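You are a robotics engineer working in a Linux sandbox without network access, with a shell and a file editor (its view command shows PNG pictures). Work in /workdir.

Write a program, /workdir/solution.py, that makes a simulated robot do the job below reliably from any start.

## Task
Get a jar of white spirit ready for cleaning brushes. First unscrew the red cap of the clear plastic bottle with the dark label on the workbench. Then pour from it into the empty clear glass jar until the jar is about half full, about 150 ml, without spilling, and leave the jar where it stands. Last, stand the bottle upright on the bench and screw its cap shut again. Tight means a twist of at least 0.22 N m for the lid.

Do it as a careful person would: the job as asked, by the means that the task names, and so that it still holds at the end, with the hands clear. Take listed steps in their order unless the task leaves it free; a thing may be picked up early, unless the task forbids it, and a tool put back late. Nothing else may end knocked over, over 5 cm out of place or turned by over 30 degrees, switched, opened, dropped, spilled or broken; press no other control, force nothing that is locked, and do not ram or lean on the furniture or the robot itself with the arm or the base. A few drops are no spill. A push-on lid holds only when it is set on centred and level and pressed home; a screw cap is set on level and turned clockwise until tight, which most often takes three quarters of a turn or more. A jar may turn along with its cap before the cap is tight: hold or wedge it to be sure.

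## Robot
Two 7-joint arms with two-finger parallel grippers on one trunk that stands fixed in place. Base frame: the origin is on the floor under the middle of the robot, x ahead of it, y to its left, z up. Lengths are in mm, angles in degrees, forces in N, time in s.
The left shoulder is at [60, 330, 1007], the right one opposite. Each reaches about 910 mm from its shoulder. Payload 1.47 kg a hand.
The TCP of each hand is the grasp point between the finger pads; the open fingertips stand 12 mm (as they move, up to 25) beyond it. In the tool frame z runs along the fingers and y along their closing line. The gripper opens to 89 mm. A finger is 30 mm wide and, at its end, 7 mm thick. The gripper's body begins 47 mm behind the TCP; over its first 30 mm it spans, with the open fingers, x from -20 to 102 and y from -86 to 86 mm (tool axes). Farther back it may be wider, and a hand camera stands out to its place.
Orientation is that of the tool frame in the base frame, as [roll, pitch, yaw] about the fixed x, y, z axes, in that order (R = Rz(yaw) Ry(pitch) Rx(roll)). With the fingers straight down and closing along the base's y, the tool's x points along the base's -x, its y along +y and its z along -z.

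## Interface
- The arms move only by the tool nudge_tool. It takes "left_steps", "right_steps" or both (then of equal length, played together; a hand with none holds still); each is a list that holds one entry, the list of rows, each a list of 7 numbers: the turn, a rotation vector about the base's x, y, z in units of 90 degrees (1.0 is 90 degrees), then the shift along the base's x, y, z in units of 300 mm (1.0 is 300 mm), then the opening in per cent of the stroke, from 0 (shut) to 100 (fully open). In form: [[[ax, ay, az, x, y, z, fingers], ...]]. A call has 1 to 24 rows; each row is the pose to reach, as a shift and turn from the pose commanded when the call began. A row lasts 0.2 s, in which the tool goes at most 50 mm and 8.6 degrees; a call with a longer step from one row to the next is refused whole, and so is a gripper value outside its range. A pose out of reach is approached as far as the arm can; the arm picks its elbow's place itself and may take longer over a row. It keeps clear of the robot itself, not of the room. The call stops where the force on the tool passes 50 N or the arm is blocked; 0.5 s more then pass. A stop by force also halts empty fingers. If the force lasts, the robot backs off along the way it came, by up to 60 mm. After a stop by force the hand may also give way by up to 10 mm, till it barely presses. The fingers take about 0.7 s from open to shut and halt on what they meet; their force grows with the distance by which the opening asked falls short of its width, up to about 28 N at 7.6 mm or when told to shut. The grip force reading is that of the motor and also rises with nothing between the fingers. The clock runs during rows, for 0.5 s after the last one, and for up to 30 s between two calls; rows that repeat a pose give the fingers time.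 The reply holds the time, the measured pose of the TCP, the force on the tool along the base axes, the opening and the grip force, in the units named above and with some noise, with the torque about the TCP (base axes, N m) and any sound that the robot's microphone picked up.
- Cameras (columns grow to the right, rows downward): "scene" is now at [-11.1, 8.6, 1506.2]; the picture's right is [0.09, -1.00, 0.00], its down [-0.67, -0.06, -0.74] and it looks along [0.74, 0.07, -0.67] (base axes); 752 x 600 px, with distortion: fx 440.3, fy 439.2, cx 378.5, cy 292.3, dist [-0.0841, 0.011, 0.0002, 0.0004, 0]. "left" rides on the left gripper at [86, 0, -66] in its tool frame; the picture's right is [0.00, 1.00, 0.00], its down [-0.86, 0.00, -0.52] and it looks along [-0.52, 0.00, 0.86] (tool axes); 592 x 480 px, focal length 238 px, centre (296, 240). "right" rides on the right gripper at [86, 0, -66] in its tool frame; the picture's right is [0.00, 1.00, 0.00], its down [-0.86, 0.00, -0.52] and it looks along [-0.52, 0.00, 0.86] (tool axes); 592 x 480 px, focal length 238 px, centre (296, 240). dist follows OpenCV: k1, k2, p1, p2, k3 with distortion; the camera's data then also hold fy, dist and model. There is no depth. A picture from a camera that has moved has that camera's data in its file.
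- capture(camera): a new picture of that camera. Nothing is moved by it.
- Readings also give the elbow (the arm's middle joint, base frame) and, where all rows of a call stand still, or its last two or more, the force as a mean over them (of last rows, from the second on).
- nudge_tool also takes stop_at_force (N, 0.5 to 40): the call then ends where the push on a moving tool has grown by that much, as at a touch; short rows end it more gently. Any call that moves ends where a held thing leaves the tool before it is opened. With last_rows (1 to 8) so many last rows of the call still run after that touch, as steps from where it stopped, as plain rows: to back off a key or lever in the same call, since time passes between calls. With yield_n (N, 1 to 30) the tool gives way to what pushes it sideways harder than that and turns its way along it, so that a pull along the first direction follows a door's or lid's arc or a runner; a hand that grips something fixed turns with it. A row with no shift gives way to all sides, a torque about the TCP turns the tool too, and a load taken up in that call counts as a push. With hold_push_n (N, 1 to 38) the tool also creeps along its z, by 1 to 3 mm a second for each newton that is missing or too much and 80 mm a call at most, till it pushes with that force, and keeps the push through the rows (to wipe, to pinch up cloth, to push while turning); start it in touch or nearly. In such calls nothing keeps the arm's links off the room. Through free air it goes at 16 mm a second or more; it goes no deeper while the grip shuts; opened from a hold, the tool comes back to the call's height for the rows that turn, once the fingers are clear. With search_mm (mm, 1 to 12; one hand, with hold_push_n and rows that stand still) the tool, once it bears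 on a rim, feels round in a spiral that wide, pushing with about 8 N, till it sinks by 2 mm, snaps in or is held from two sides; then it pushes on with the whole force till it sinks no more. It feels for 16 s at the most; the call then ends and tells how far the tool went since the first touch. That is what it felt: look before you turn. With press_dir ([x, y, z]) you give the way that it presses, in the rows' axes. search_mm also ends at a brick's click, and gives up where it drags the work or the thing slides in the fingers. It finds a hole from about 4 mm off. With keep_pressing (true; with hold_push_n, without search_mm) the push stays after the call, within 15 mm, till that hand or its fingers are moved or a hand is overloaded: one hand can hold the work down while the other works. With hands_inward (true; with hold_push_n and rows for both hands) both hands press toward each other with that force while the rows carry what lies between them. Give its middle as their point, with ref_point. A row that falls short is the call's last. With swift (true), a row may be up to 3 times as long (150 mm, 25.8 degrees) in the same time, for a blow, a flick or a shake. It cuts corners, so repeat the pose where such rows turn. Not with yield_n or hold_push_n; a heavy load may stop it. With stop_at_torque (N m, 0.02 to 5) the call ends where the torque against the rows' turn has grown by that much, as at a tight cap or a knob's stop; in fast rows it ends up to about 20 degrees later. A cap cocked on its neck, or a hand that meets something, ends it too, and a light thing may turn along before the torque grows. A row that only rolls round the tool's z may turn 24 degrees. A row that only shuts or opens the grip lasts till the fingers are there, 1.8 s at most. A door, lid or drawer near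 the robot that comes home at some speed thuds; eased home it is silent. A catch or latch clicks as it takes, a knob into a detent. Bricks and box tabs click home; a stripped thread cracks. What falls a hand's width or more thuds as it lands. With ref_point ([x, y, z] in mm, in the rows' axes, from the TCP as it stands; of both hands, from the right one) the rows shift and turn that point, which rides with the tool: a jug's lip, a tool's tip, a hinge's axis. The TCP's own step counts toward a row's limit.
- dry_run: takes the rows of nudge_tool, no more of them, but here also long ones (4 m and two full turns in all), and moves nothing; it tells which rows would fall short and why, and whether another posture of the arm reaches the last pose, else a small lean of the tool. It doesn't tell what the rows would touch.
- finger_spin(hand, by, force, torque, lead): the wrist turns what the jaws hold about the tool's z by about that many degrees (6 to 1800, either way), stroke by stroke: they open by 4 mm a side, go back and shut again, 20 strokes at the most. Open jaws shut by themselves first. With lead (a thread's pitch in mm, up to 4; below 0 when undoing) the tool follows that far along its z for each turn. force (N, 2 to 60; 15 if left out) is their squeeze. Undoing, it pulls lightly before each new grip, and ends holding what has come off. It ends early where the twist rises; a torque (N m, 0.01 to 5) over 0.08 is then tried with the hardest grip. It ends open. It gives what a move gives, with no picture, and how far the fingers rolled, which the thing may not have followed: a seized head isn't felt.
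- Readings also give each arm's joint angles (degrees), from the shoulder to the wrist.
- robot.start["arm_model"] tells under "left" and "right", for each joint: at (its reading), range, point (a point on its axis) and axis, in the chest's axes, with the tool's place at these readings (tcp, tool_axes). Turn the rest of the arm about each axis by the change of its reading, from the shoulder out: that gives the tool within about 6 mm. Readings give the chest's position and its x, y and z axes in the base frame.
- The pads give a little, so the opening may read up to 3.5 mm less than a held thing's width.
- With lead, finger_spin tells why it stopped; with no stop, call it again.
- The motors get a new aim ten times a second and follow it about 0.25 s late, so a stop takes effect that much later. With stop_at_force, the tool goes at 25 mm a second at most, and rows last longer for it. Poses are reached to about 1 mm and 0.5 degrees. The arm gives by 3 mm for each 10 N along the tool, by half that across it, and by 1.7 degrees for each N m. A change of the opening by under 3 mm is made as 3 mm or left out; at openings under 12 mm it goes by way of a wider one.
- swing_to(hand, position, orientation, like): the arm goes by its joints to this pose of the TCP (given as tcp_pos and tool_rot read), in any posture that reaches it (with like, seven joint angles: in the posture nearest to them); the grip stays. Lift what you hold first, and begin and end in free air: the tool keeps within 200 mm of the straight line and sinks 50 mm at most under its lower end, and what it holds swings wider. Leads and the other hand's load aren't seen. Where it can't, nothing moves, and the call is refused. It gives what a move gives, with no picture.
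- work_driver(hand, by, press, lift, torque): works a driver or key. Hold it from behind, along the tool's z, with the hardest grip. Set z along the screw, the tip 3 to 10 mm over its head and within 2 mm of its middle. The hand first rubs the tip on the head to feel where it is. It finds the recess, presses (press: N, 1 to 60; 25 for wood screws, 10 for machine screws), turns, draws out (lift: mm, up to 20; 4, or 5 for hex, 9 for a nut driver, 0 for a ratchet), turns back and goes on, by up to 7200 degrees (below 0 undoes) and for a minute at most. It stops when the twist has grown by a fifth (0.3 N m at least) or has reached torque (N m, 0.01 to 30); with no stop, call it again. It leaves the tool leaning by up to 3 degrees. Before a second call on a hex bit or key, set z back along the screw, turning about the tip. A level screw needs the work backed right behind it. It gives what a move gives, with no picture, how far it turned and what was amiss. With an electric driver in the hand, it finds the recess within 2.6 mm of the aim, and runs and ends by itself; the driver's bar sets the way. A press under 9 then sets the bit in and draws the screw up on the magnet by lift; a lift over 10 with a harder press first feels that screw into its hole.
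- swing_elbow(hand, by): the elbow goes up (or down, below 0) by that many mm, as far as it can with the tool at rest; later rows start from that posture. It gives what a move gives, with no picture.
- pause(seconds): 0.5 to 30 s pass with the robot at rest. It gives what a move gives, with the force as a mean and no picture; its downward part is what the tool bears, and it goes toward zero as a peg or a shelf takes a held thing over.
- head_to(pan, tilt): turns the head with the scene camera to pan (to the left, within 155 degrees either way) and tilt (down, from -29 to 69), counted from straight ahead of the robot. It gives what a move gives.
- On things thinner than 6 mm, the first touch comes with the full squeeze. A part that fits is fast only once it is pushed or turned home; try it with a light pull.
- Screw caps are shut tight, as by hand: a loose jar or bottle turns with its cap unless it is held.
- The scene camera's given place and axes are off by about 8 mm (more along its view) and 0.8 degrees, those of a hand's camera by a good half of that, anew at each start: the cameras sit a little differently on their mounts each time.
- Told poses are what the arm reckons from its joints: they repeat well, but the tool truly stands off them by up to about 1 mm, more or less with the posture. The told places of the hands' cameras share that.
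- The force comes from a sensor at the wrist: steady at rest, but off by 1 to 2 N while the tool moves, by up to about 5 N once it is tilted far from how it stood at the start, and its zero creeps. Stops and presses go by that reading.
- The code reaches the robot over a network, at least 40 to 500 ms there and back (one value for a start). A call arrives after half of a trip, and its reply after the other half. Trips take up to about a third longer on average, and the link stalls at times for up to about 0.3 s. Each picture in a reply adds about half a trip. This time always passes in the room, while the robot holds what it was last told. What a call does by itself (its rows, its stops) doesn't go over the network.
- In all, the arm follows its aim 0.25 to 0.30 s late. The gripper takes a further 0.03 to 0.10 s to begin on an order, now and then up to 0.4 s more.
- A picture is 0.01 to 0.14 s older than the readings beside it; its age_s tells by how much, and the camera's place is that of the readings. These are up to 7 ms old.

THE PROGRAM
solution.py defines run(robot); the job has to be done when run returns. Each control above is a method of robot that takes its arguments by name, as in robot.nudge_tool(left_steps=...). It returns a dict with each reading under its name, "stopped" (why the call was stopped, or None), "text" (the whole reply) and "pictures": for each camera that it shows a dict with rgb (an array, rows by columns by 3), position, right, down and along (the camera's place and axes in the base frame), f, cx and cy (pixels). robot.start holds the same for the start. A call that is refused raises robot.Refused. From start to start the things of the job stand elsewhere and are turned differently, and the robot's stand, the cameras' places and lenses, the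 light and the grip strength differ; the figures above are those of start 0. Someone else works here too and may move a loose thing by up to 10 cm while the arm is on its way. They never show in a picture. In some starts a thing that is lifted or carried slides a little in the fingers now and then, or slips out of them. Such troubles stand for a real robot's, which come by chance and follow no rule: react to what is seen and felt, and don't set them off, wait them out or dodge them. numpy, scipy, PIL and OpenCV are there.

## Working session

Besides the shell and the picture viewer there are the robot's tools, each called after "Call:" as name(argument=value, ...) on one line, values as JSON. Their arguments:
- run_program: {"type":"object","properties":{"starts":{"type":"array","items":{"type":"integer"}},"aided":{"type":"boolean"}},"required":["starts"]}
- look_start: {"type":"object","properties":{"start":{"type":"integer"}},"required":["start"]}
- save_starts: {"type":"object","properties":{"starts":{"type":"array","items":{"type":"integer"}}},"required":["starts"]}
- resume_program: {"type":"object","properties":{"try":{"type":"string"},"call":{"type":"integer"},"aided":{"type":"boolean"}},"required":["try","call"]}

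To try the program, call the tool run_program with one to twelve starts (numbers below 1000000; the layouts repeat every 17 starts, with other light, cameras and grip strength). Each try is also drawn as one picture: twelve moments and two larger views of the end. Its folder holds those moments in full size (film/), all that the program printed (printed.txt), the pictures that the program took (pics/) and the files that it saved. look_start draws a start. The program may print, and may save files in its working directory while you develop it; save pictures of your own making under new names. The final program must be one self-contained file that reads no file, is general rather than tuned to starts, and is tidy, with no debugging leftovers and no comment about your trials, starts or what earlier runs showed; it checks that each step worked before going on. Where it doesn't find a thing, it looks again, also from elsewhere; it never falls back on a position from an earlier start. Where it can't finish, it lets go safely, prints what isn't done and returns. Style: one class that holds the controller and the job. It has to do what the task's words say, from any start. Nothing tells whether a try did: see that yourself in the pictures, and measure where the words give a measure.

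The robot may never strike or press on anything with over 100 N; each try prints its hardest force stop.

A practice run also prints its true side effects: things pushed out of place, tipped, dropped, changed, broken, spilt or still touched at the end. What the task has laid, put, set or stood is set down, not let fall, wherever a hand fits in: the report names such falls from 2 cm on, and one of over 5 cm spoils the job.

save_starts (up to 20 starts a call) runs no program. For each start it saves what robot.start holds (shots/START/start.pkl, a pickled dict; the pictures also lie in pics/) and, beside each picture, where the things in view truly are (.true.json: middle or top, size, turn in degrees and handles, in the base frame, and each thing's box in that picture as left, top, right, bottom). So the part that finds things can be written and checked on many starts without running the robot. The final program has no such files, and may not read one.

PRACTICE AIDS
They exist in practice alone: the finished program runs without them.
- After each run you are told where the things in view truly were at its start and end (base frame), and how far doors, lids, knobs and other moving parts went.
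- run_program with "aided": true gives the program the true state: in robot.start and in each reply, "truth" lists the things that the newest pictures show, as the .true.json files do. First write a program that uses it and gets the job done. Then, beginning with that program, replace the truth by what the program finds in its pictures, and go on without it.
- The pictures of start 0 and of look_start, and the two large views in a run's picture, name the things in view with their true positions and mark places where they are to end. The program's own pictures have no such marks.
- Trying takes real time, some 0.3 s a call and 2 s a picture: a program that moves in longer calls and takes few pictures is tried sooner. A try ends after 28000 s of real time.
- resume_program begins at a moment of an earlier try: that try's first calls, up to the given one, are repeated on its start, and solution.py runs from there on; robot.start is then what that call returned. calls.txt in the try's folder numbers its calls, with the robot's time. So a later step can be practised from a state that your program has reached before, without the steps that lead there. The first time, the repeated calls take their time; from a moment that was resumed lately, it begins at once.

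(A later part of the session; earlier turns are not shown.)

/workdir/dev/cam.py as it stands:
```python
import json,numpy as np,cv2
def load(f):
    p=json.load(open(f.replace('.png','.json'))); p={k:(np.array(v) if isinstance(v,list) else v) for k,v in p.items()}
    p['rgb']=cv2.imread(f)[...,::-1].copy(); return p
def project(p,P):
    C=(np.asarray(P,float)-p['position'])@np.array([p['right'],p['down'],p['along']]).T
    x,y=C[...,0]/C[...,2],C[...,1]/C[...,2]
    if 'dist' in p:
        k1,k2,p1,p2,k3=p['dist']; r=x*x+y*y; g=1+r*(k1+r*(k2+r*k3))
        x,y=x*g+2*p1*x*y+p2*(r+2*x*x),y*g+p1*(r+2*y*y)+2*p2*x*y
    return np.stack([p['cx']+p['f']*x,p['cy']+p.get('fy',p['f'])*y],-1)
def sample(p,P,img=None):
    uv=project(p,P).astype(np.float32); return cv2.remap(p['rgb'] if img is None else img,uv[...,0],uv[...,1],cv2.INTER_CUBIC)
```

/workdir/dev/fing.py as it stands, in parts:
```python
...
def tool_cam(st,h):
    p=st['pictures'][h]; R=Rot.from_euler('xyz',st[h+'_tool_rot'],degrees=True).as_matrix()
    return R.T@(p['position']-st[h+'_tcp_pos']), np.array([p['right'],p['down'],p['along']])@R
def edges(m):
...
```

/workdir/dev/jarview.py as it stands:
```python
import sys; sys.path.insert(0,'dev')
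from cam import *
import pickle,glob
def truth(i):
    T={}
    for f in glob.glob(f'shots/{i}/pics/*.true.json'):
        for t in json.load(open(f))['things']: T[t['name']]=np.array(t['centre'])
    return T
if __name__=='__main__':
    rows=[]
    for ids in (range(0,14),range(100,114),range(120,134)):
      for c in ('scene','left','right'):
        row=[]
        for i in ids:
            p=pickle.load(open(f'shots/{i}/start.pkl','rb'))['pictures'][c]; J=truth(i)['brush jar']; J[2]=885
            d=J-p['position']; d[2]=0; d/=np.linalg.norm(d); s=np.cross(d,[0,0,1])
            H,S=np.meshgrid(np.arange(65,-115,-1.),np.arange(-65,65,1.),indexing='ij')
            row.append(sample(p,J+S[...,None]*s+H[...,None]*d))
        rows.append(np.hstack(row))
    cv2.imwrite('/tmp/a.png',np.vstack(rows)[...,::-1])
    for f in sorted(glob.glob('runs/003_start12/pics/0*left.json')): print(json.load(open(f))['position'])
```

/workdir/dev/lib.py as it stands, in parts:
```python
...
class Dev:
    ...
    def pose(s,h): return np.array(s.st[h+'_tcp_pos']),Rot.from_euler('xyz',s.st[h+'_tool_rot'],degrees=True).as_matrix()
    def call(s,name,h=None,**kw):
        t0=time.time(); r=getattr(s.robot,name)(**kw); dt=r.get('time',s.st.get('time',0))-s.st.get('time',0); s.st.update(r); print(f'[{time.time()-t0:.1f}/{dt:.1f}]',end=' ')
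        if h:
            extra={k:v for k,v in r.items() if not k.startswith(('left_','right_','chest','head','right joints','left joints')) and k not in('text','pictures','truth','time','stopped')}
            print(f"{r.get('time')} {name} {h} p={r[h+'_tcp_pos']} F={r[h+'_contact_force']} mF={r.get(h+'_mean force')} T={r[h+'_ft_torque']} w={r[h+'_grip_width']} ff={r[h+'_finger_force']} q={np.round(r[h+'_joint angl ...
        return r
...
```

View /tmp/a.png

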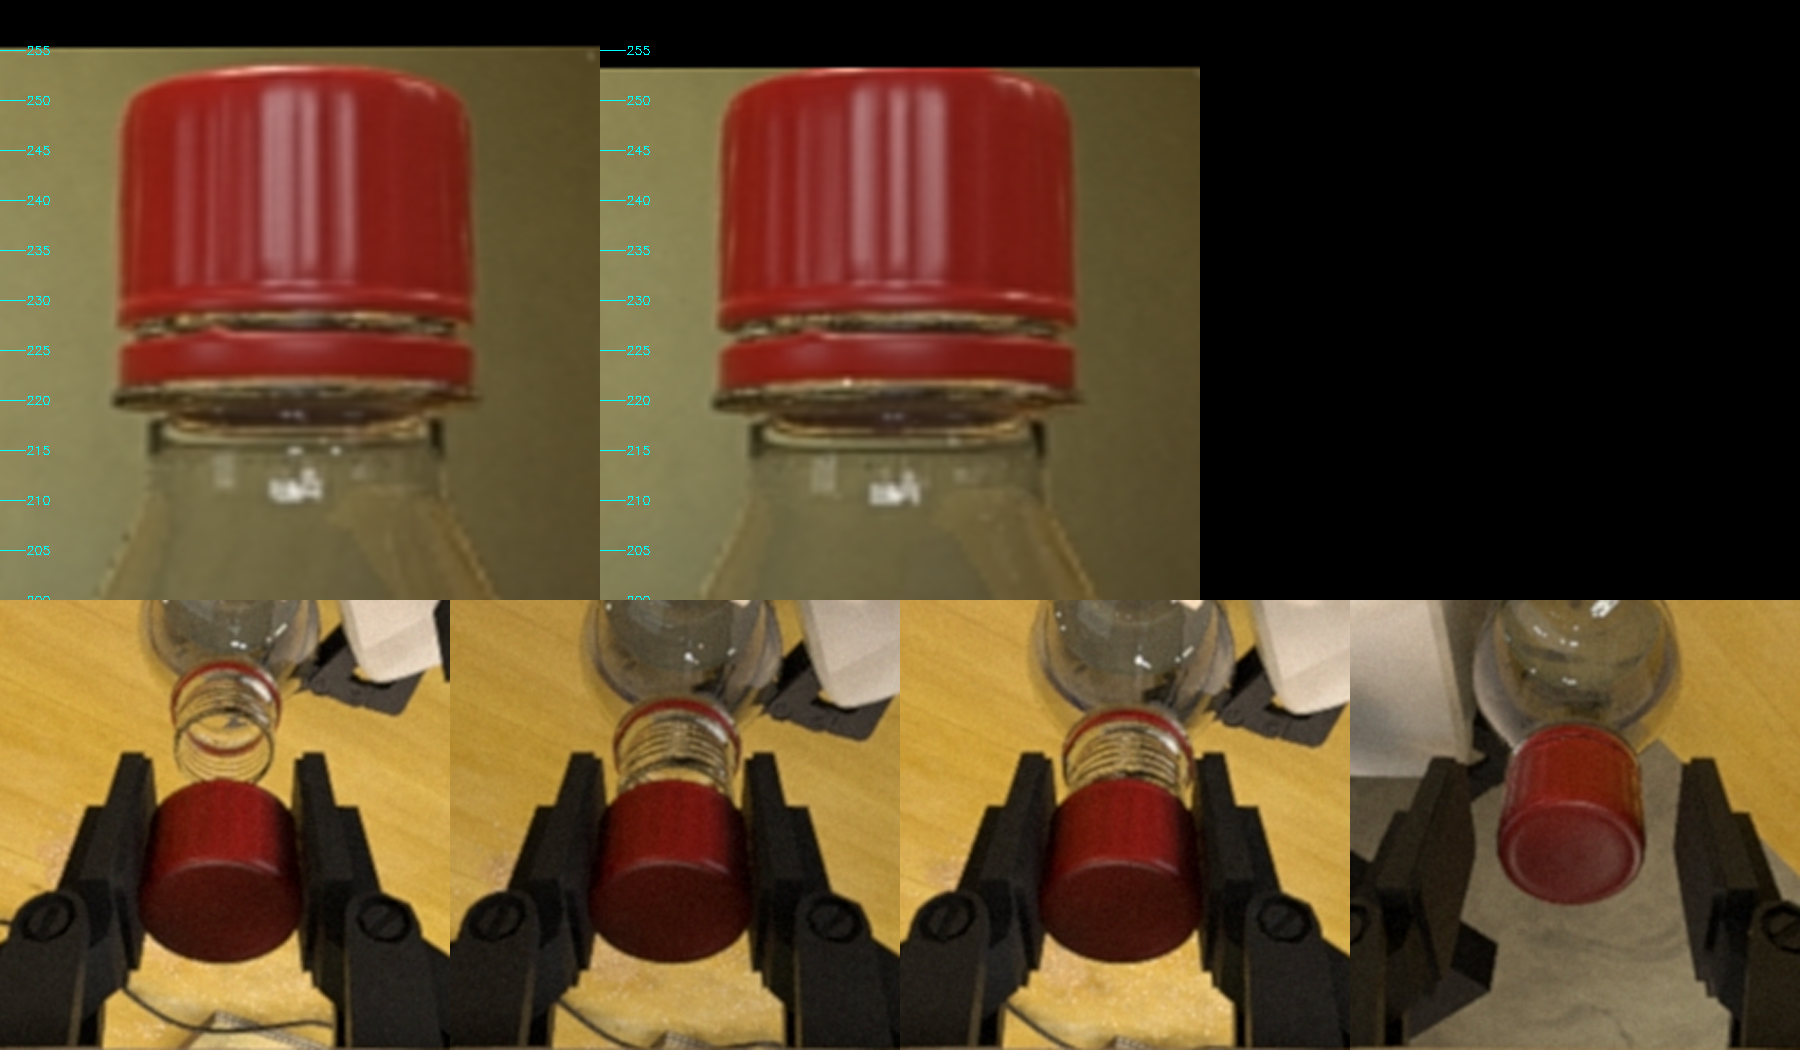

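```bash
cd /workdir; cat > dev/p_head.py <<'EOF'
"""Uncap the white spirit, pour about 150 ml of it into the glass jar, and cap it again.

The right hand works the cap and, while it holds the cap, lends its camera to watch the jar.
The left hand holds the bottle by its body and pours. Lengths are in mm, angles in degrees.
"""
import warnings

import cv2
import numpy as np
from scipy.ndimage import map_coordinates
from scipy.optimize import least_squares
from scipy.spatial.transform import Rotation

UP = np.array([0.0, 0.0, 1.0])

# The things' shapes. Outlines are (height over the foot, radius) pairs.
BOTTLE_RADIUS, BOTTLE_HEIGHT, LIP_RADIUS = 38.0, 243.0, 12.0
BOTTLE_INSIDE = np.array([(2, 30), (9, 37.5), (145, 37.5), (160, 35.5), (170, 32), (210, 14.5), (243, 11.5)])
CAP_TOP, CAP_WIDTH = 246.0, 35.0
CAP_OUTLINE = np.array([(218.0, 17.5), (242.0, 17.3), (245.0, 16.0), (246.0, 14.0)])
RING_OUTLINE = np.array([(218.0, 17.5), (222.0, 17.5)])  # the red seal ring that stays on the neck
JAR_RADIUS, JAR_HEIGHT, JAR_INNER_RADIUS, JAR_FLOOR = 37.0, 108.0, 34.5, 5.0
RIM_HEIGHT, RIM_RADIUS = 102.0, 31.5  # the dark line that the jar's neck shows in a picture
BOTTLE_NEWTONS, NEWTONS_PER_ML = 0.40, 0.00765

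# Straight pieces of an open finger's silhouette in the tool frame, and samples on each.
FINGER_EDGES = [((15.0, 53.2, -18.0), (15.0, 53.2, -6.0), 8), ((15.0, 52.2, 2.0), (15.0, 52.2, 10.0), 6),
                ((15.0, 50.7, 11.9), (15.0, 47.3, 11.9), 4), ((11.0, 44.3, 11.0), (-10.0, 44.3, 11.0), 10),
                ((-13.8, 44.3, 8.0), (-13.8, 44.3, -20.0), 12)]

TARGET_ML = 152.0
GRIP_HEIGHT = 125.0  # of the grip on the bottle's body, over its foot
TIGHT_TORQUE = 0.40


def heading(azimuth):
    return np.array([np.cos(np.radians(azimuth)), np.sin(np.radians(azimuth)), 0.0])


def bearing(vector):
    return np.degrees(np.arctan2(vector[1], vector[0]))


def span(vector):
    """The level length of a vector."""
    return np.hypot(vector[..., 0], vector[..., 1])


def turn(axis, angle):
    return Rotation.from_rotvec(np.radians(angle) * axis).as_matrix()


def facing(azimuth, pitch):
    """Tool axes with the fingers along an azimuth, pitched down, and the camera on top."""
    left = heading(azimuth + 90)
    return turn(left, pitch) @ np.column_stack([UP, -left, heading(azimuth)])


def circle(count):
    return np.array([heading(a) for a in np.arange(count) * 360 / count])


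EOF
cat > dev/p_see.py <<'EOF'
    # ------------------------------------------------------------------ cameras

    def view_of(self, camera, picture):
        """A picture with its camera's place and axes, corrected for the way it sits on its mount."""
        axes = np.array([picture["right"], picture["down"], picture["along"]], float)
        shift, twist = self.mounts.get(camera, (np.zeros(3), np.eye(3)))
        return dict(picture, camera=camera, position=picture["position"] + shift @ axes, axes=twist @ axes)

    def look(self, camera):
        return self.view_of(camera, self.call("capture", camera=camera)["pictures"][camera])

    @staticmethod
    def project(view, points):
        local = (points - view["position"]) @ view["axes"].T
        flat = local[..., :2] / np.maximum(local[..., 2:], 1.0)
        if view.get("dist") is not None:
            square = np.minimum((flat ** 2).sum(-1, keepdims=True), 3.0)
            flat = flat * (1 + view["dist"][0] * square + view["dist"][1] * square ** 2)
        return flat * [view["f"], view.get("fy", view["f"])] + [view["cx"] - 0.5, view["cy"] - 0.5]

    def sample(self, view, image, points):
        """The image's values at a two-dimensional array of points; zero outside the picture."""
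        pixels = self.project(view, points).astype(np.float32)
        return cv2.remap(image, pixels[..., 0], pixels[..., 1], cv2.INTER_LINEAR)

    def calibrate(self, hand, picture):
        """Find how a hand's camera sits on its mount from the outline of the open fingers."""
        told = self.view_of(None, picture)
        tcp, tool = self.pose(hand)
        points, ahead = [], []
        for side in (1, -1):
            for first, last, count in FINGER_EDGES:
                piece = np.linspace(first, last, count) * [1, side, 1]
                points.append(piece)
                ahead.append(piece + 0.01 * side * (piece[-1] - piece[0]))
        points, ahead = (tcp + np.vstack(p) @ tool.T for p in (points, ahead))
        along = self.project(told, ahead) - self.project(told, points)
        outward = along[:, ::-1] * [-1, 1] / np.linalg.norm(along, axis=1, keepdims=True)
        red = cv2.GaussianBlur(picture["rgb"][..., 0].astype(np.float32), (0, 0), 0.7)

        def value(pixels):
            return map_coordinates(red, [pixels[..., 1], pixels[..., 0]], order=1, mode="nearest")

        def outline(mount):
            twist = Rotation.from_rotvec(mount[3:], degrees=True).as_matrix()
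            return self.project(dict(told, axes=twist @ told["axes"]), points - mount[:3] @ told["axes"])

        steps = np.arange(-18, 18.1, 1.5)
        shifts = np.stack(np.meshgrid(steps, steps, steps), -1).reshape(-1, 3)
        pixels = self.project(told, points - (shifts @ told["axes"])[:, None])
        outer, inner = value(pixels + 2.5 * outward), value(pixels - 2.5 * outward)
        mount = np.r_[shifts[((outer - inner) / (outer + inner + 20)).mean(1).argmax()], 0, 0, 0]
        offsets = np.arange(-4, 4.01, 0.25)
        for _ in range(2):
            pixels = outline(mount)
            profile = value(pixels[:, None] + offsets[:, None] * outward[:, None])
            slope = np.maximum(np.gradient(profile, axis=1), 0) ** 2 + 1e-6
            edge = pixels + (slope @ offsets / slope.sum(1))[:, None] * outward
            clear = profile[:, -1] > 1.5 * profile[:, 0] + 25
            fit = least_squares(lambda m: np.r_[((outline(m) - edge) * outward).sum(1)[clear], 2 * m[3:]],
                                mount, loss="soft_l1", f_scale=0.5)
            mount = fit.x
        if clear.mean() > 0.7 and np.median(np.abs(fit.fun)) < 0.6:
            self.mounts[hand] = mount[:3], Rotation.from_rotvec(mount[3:], degrees=True).as_matrix()

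    # ------------------------------------------------------------------ finding the bottle

    @staticmethod
    def redness(view):
        red, green, blue = cv2.split(cv2.GaussianBlur(view["rgb"].astype(np.float32), (0, 0), 0.6))
        return ((red > 1.9 * green + 10) & (green < 2.4 * blue + 12)).astype(np.uint8)

    @staticmethod
    def woodiness(view):
        red, green, blue = cv2.split(cv2.medianBlur(view["rgb"], 3).astype(np.float32))
        wood = (red > 70) & (green > 0.6 * red) & (green < 1.05 * red) & (blue < 0.55 * red)
        return wood.astype(np.float32)

    @staticmethod
    def extents(pixels):
        """How far a set of pixels reaches in each of 16 directions."""
        return (pixels @ circle(16)[:, :2].T).max(0)

    def red_patches(self, view):
        """The extents of all red patches that lie wholly in the picture."""
        mask = self.redness(view)
        count, labels, stats, _ = cv2.connectedComponentsWithStats(cv2.dilate(mask, np.ones((5, 5), np.uint8)))
        patches = []
        for label in range(1, count):
            left, top, width, height, _ = stats[label]
            rows, columns = np.nonzero((labels[top:top + height, left:left + width] == label)
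                                       & (mask[top:top + height, left:left + width] > 0))
            inside = left > 0 and top > 0 and left + width < mask.shape[1] and top + height < mask.shape[0]
            if inside and len(rows) >= 40:
                patches.append(self.extents(np.column_stack([columns + left, rows + top])) + 0.3)
        return patches

    def fit_outline(self, sightings, outline, guess, slack, tool=None):
        """Place a round red thing so that it fits the patches in (view, extents) sightings.

        The guess of its foot may be off by slack along each of the tool's axes, the first of
        which is the thing's own; without them it stands upright. Gives the foot and the misfit.
        """
        tool = facing(0, 0) if tool is None else tool
        rim = circle(32)[:, :2] @ tool[:, 1:].T
        shape = np.vstack([height * tool[:, 0] + radius * rim for height, radius in outline])
        compass = circle(16)[:, :2]

        def misfits(x):
            parts = []
            for (view, patch), (bloat, *aim) in zip(sightings, x[3:].reshape(-1, 3)):
                loose = (5.0 if view["camera"] == "scene" else 1.5) * (len(sightings) > 1)
                seen = self.extents(self.project(view, guess + tool @ x[:3] + shape))
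                parts.append(seen + 0.3 * bloat + loose * compass @ aim - patch)
            return np.concatenate(parts)

        x = np.zeros(3 + 3 * len(sightings))
        for loss in ("linear", "soft_l1"):
            x = least_squares(lambda x: np.r_[misfits(x), x[:3] / slack, x[3:]], x, loss=loss, f_scale=0.7).x
        size = np.mean([patch[0] + patch[8] for _, patch in sightings])
        return guess + tool @ x[:3], np.sqrt(np.mean(misfits(x) ** 2)) / (0.5 + 0.015 * size)

    def shows_label(self, view, foot):
        """Whether something other than bare bench stands where the bottle's label would be."""
        points = foot + np.linspace(50, 120, 15)[None, :, None] * UP
        return self.sample(view, self.woodiness(view), points).mean() < 0.4

    def search_bottle(self, views):
        """The foot of a capped bottle that at least two of the views agree on, or None."""
        found = []
        for view in views:
            for patch in self.red_patches(view):
                ray = np.r_[((patch[0] - patch[8]) / 2 - view["cx"]) / view["f"],
                            ((patch[4] - patch[12]) / 2 - view["cy"]) / view["f"], 1] @ view["axes"]
                cap = view["position"] + ray * view["f"] * CAP_WIDTH / (patch[:8] + patch[8:]).min()
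                foot, misfit = self.fit_outline([(view, patch)], CAP_OUTLINE, cap - 232 * UP, 300)
                if misfit < 1.5 and self.shows_label(view, foot):
                    found.append((view, patch, foot, misfit))
        best, best_score = None, 1.0
        for _, _, foot, _ in found:
            near = {id(v): (v, p) for v, p, f, _ in sorted(found, key=lambda s: -s[3])
                    if np.linalg.norm(f - foot) < 0.2 * np.linalg.norm(f - v["position"])}
            foot, misfit = self.fit_outline(list(near.values()), CAP_OUTLINE, foot, 300)
            if misfit < 1.5 and len(near) - misfit / 2 > best_score and span(foot) < 1100:
                best, best_score = foot, len(near) - misfit / 2
        return best

    def spot_bottle(self, view, height_slack=0.3):
        """The capped bottle's foot from one view, near where it was last seen, or None."""
        fits = [self.fit_outline([(view, patch)], CAP_OUTLINE, self.bottle, np.array([height_slack, 200, 200]))
                for patch in self.red_patches(view)]
        fits = [(misfit, foot) for foot, misfit in fits if misfit < 1.5 and span(foot - self.bottle) < 220]
        return min(fits, key=lambda fit: fit[0])[1] if fits else None

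    # ------------------------------------------------------------------ finding the jar

    def level_grid(self, middle, half_x, half_y, step, height):
        x, y = np.meshgrid(np.arange(-half_x, half_x + 0.1, step), np.arange(-half_y, half_y + 0.1, step))
        return np.stack([x + middle[0], y + middle[1], np.full_like(x, self.bench + height)], -1)

    def rim_scores(self, view, grid):
        """How clearly a thin dark ring of the rim's size shows on bare bench round each grid point."""
        step = grid[0, 1, 0] - grid[0, 0, 0]
        grey = view["rgb"][..., :2].mean(-1, dtype=np.float32)
        light = cv2.GaussianBlur(np.log(self.sample(view, grey, grid) + 10), (0, 0), 1.5 / step)
        wood = self.sample(view, self.woodiness(view), grid)

        def at(image, offset):
            shift = np.array([[1, 0, -offset[0] / step], [0, 1, -offset[1] / step]])
            return cv2.warpAffine(image, shift, image.shape[::-1])

        lines = []
        for way in circle(24):
            inner, outer = (RIM_RADIUS - 7) * way, (RIM_RADIUS + 7) * way
            dip = np.minimum(at(light, inner), at(light, outer)) - at(light, RIM_RADIUS * way)
            lines.append(np.tanh(np.maximum(dip, 0) / 0.15) * at(wood, inner) * at(wood, outer))
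        return np.mean(lines, axis=0)

    def spot_jar(self, view, near, reach):
        """The jar's foot within reach of a point and how clearly it shows, from one view."""
        grid = self.level_grid(near, reach + 42, reach + 42, 1.0, RIM_HEIGHT)
        scores = cv2.GaussianBlur(self.rim_scores(view, grid), (0, 0), 1.0)[42:-42, 42:-42]
        return grid[42:-42, 42:-42].reshape(-1, 3)[scores.argmax()] - RIM_HEIGHT * UP, scores.max()

    def search_jar(self, views):
        """The jar's foot anywhere within the arms' reach, or None."""
        grid = self.level_grid((720, 0), 380, 760, 2.0, RIM_HEIGHT)
        votes = np.zeros(grid.shape[:2], np.float32)
        for view in views:
            width = 25 if view["camera"] == "scene" else 11
            votes += cv2.dilate(np.maximum(self.rim_scores(view, grid) - 0.1, 0), np.ones((width, width), np.uint8))
        votes[span(grid - self.bottle) < BOTTLE_RADIUS + JAR_RADIUS - 10] = 0
        near = grid.reshape(-1, 3)[cv2.blur(votes, (9, 9)).argmax()]
        foot, score = max((self.spot_jar(view, near, 25) for view in views if view["camera"] != "scene"),
                          key=lambda spot: spot[1])
        return foot if score > 0.25 else None

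    def seen_amount(self, view):
        """The millilitres in the jar, from the grey oval of the liquid's surface, or None."""
        light = np.log(cv2.GaussianBlur(view["rgb"][..., 0].astype(np.float32), (0, 0), 0.6) + 10)
        levels = np.arange(JAR_FLOOR + 8, 80, 0.5)
        middles = self.jar + levels[:, None, None] * UP
        inner, outer = (self.sample(view, light, middles + (JAR_INNER_RADIUS + gap) * circle(48)) for gap in (-2.5, 2.5))
        contrast = np.clip(outer - inner, -0.1, 0.2).mean(1)
        if contrast.max() < 0.08:
            return None
        top = contrast > 0.8 * contrast.max()
        return (np.average(levels[top], weights=contrast[top]) - JAR_FLOOR) * np.pi * JAR_INNER_RADIUS ** 2 / 1000

EOF
cat > dev/t_see.py <<'EOF'
import sys,glob,pickle,time; sys.path.insert(0,'dev')
exec(open('dev/p_head.py').read()+'class P:\n'+open('dev/p_see.py').read())
from jarview import truth
np.set_printoptions(precision=1,suppress=True,linewidth=200)
def mk(st):
    s=P(); s.mounts={}; s.pose=lambda h:(np.array(st[h+'_tcp_pos']),Rotation.from_euler('xyz',st[h+'_tool_rot'],degrees=True).as_matrix())
    for h in ('left','right'): s.calibrate(h,st['pictures'][h])
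    return s
if __name__=='__main__':
  EB=[];EJ=[];PX=[]
  for i in sorted(int(f.split('/')[1]) for f in glob.glob('shots/*')):
    st=pickle.load(open(f'shots/{i}/start.pkl','rb')); T=truth(i); t0=time.time(); s=mk(st)
    V=[s.view_of(c,p) for c,p in st['pictures'].items()]
    B=T['white spirit bottle']*[1,1,0]+780*UP; J=T['brush jar']*[1,1,0]+780*UP
    b=s.search_bottle(V); s.bottle=B if b is None else b; s.bench=s.bottle[2]; j=s.search_jar(V)
    t1=time.time()-t0
    s.bench=780; s.bottle=B; o=[]
    for v in V:
        g=s.level_grid((720,0),380,760,2.,RIM_HEIGHT); sc=s.rim_scores(v,g); far=span(g-J)>45
        f,q=s.spot_jar(v,J,30); o.append(f'{q:.2f}/{sc[far].max():.2f}')
        if v['camera']!='scene' and q>.3:
            d=J-v['position']; el=np.degrees(np.arctan2(-d[2]-102,span(d))); d[2]=0; d/=np.linalg.norm(d); EJ.append([(f-J)@d,np.cross(d,f-J)[2],el])
        if v['camera']!='scene':
            k=s.spot_bottle(v)
            if k is not None: d=B-v['position']; d[2]=0; d/=np.linalg.norm(d); PX.append([(k-B)@d,np.cross(d,k-B)[2]])
    if b is not None: EB.append(b-B)
    print(i,len(s.mounts),None if b is None else b-B,None if j is None else (j-J)[:2],*o,f'{t1:.1f}s')
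  print('B',np.mean(EB,0),np.std(EB,0)); print('spot',np.median(PX,0),np.std(PX,0),len(PX)); EJ=np.array(EJ)
  for lo in (25,35,45,55): m=(EJ[:,2]>lo)&(EJ[:,2]<=lo+10); print(lo,m.sum(),EJ[m].mean(0),EJ[m].std(0))
EOF
python3 dev/t_see.py
```

```text
0 2 [ 39.3  -3.4 -22.3] [ 19. -10.] 0.55/0.25 0.48/0.28 0.54/0.27 1.8s
1 2 [ 26.1   5.7 -21.5] [13. 19.] 0.53/0.26 0.36/0.28 0.53/0.30 1.7s
2 2 [ 32.1   7.2 -17.7] [22. 27.] 0.48/0.28 0.52/0.28 0.53/0.36 1.7s
3 2 None [ 0. 12.] 0.38/0.26 0.43/0.28 0.42/0.27 1.9s
4 2 [12.6  0.4 -1. ] [5. 1.] 0.39/0.27 0.43/0.30 0.34/0.24 1.9s
5 2 [ 55.7 -20.6 -43.8] [26.  5.] 0.58/0.28 0.00/0.26 0.49/0.24 1.6s
6 2 [15.6  1.4 -6.8] [7. 2.] 0.52/0.26 0.07/0.24 0.53/0.30 1.9s
7 2 [22.3 -6.8 -4.4] [22.  5.] 0.05/0.26 0.00/0.32 0.55/0.26 1.9s
8 2 [ 17.5  -3.1 -15.5] [13. 10.] 0.23/0.27 0.20/0.26 0.50/0.26 1.6s
9 2 [ 9.8 -3.7 -7.9] [2. 2.] 0.60/0.26 0.51/0.26 0.42/0.24 1.8s
10 2 [ 28.2   1.4 -15.7] [16. 15.] 0.54/0.25 0.52/0.29 0.48/0.21 1.7s
11 2 [ 7.  -1.6 -5.5] [-1.  2.] 0.54/0.27 0.00/0.28 0.55/0.29 1.8s
12 2 [ 3.4 -1.9 -4.2] [6. 4.] 0.53/0.29 0.51/0.24 0.55/0.28 2.2s
13 2 [ 38.9  -0.8 -28.2] [36.  1.] 0.55/0.24 0.20/0.24 0.53/0.32 1.8s
14 2 [ 5.  -2.7 -5.9] [10. 11.] 0.11/0.41 0.56/0.28 0.17/0.23 1.7s
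15 2 [18.6 -0.9 -2. ] [ 5. -1.] 0.52/0.26 0.46/0.27 0.51/0.33 1.7s
16 2 [ 30.3  -1.3 -21.3] [19.  7.] 0.44/0.22 0.36/0.24 0.40/0.21 1.7s
100 2 [ 30.6   2.5 -17.8] [12.  3.] 0.53/0.26 0.34/0.27 0.56/0.27 1.7s
101 2 [ 5.2 -1.8 -4.7] [ 1. -2.] 0.57/0.24 0.02/0.22 0.50/0.26 2.1s
102 2 [ 44.2  -2.4 -20. ] [14. -4.] 0.53/0.24 0.29/0.28 0.53/0.27 2.2s
103 2 [ 14.8   2.9 -10.9] [14. 10.] 0.26/0.25 0.43/0.25 0.50/0.27 1.8s
104 2 [ 37.8  31.5 -27.3] [26.  7.] 0.50/0.27 0.01/0.26 0.52/0.27 1.7s
105 2 [  4.6 -10.8  -9.2] [1. 2.] 0.47/0.27 0.00/0.24 0.53/0.26 1.6s
106 2 [ 8.7  1.3 -2.1] [1. 1.] 0.45/0.26 0.43/0.25 0.40/0.30 2.1s
107 2 None [3. 2.] 0.60/0.28 0.52/0.29 0.45/0.23 1.6s
108 2 [ 3.7 -1.6 -2.3] [ 5. -3.] 0.55/0.26 0.23/0.24 0.60/0.27 2.1s
109 2 [ 31.  -11.5 -17.6] [27.  6.] 0.31/0.27 0.00/0.30 0.53/0.26 1.7s
110 2 [12.1 -4.3 -8.3] [20.  7.] 0.51/0.23 0.17/0.24 0.53/0.26 2.0s
111 2 [ 3.  -0.5  1.2] [-4.  3.] 0.53/0.26 0.47/0.21 0.44/0.27 1.9s
112 2 [ 55.2   1.8 -40.2] [33.  4.] 0.52/0.25 0.52/0.26 0.62/0.32 1.6s
113 2 [-1.8  0.7  4.4] [ 4. -2.] 0.00/0.25 0.01/0.26 0.44/0.26 2.1s
114 2 [ 8.9 -3.4 -4.6] [8. 5.] 0.54/0.28 0.47/0.24 0.57/0.27 2.0s
115 2 [ 27.6   5.3 -13.7] [18.  9.] 0.50/0.26 0.32/0.25 0.43/0.24 1.9s
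116 2 [-4.2 -2.7 -0.4] [ 2. -3.] 0.02/0.26 0.43/0.29 0.54/0.32 1.7s
117 2 [ 49.4   1.3 -27.5] [19. 20.] 0.57/0.25 0.51/0.24 0.44/0.24 1.9s
118 2 [ 4.4 -2.8 -1.7] [-4. -1.] 0.49/0.26 0.50/0.28 0.45/0.25 1.8s
119 2 [ 83.6  -2.5 -39.8] [ 41. -12.] 0.50/0.25 0.35/0.25 0.53/0.32 1.6s
120 2 [ 26.7  -1.6 -13.6] [12. 10.] 0.43/0.27 0.42/0.25 0.40/0.22 1.9s
121 2 [ 49.7  -2.1 -22.3] [31. 19.] 0.47/0.25 0.47/0.25 0.47/0.23 1.6s
122 2 [ 16.4 -18.  -11.6] [14.  2.] 0.55/0.26 0.00/0.25 0.59/0.31 1.8s
123 2 [13.5 -2.2 -7.7] [ 6. -4.] 0.43/0.28 0.52/0.29 0.53/0.29 1.9s
124 2 [ 12.7   2.8 -10.6] [0. 4.] 0.58/0.28 0.56/0.27 0.60/0.27 2.0s
125 2 [ 7.6  2.3 -7.6] [3. 1.] 0.50/0.27 0.30/0.25 0.60/0.37 1.9s
126 2 [ 1.1  2.5 -0.4] [5. 3.] 0.00/0.25 0.49/0.32 0.53/0.28 1.9s
127 2 [ 6.9 -5.4 -5.3] [ 9. -1.] 0.59/0.26 0.04/0.25 0.57/0.29 1.8s
128 2 [ 48.8  -3.4 -38.2] [35. -8.] 0.54/0.24 0.50/0.21 0.49/0.27 2.2s
129 2 [ 26.9   8.4 -13.5] [15. 25.] 0.55/0.26 0.53/0.27 0.47/0.23 1.7s
130 2 [ 36.9  -6.4 -31.3] None 0.10/0.24 0.03/0.27 0.47/0.25 1.8s
131 2 [ 4.2 -5.4 -7.3] [3. 2.] 0.52/0.25 0.46/0.27 0.54/0.27 2.6s
132 2 None [1. 3.] 0.54/0.23 0.21/0.25 0.61/0.30 1.7s
133 2 [-0.2  6.7  1.5] [1. 4.] 0.56/0.24 0.29/0.25 0.59/0.30 1.8s
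134 2 [ 2.8 -1.5  0.8] [-2. -1.] 0.55/0.25 0.52/0.26 0.55/0.27 1.9s
135 2 [ 3.9 -2.1 -6.6] [ 0. -3.] 0.57/0.28 0.06/0.21 0.54/0.30 1.9s
136 2 [ 6.7  0.8 -6.1] [4. 0.] 0.54/0.25 0.32/0.24 0.47/0.25 1.7s
137 2 [ 49.3  -7.  -29.3] [30.  9.] 0.31/0.26 0.05/0.21 0.45/0.24 1.8s
138 2 [ 28.7   0.9 -14.1] [11.  1.] 0.50/0.27 0.54/0.27 0.61/0.33 1.7s
139 2 [ 7.4 -9.  -3.3] [ 6. -3.] 0.10/0.26 0.45/0.28 0.43/0.23 1.8s
B [ 21.   -1.2 -12.8] [18.5  6.9 11.7]
spot [-0.4 -0.2] [6.4 2.7] 85
25 15 [ 2.3 -0.  31.7] [8.3 5.1 1.9]
35 45 [ 1.3  1.  40.4] [5.4 3.2 2.9]
45 31 [-0.9  0.5 48.4] [3.6 2.3 2.6]
55 0 [nan nan nan] [nan nan nan]/workdir/dev/t_see.py:29: RuntimeWarning: Mean of empty slice.
  for lo in (25,35,45,55): m=(EJ[:,2]>lo)&(EJ[:,2]<=lo+10); print(lo,m.sum(),EJ[m].mean(0),EJ[m].std(0))
numpy/_core/_methods.py:136: RuntimeWarning: invalid value encountered in divide
  ret = um.true_divide(
numpy/_core/_methods.py:222: RuntimeWarning: Degrees of freedom <= 0 for slice
  ret = _var(a, axis=axis, dtype=dtype, out=out, ddof=ddof,
numpy/_core/_methods.py:180: RuntimeWarning: invalid value encountered in divide
  arrmean = um.true_divide(arrmean, div, out=arrmean,
numpy/_core/_methods.py:211: RuntimeWarning: invalid value encountered in divide
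  ret = um.true_divide(
```

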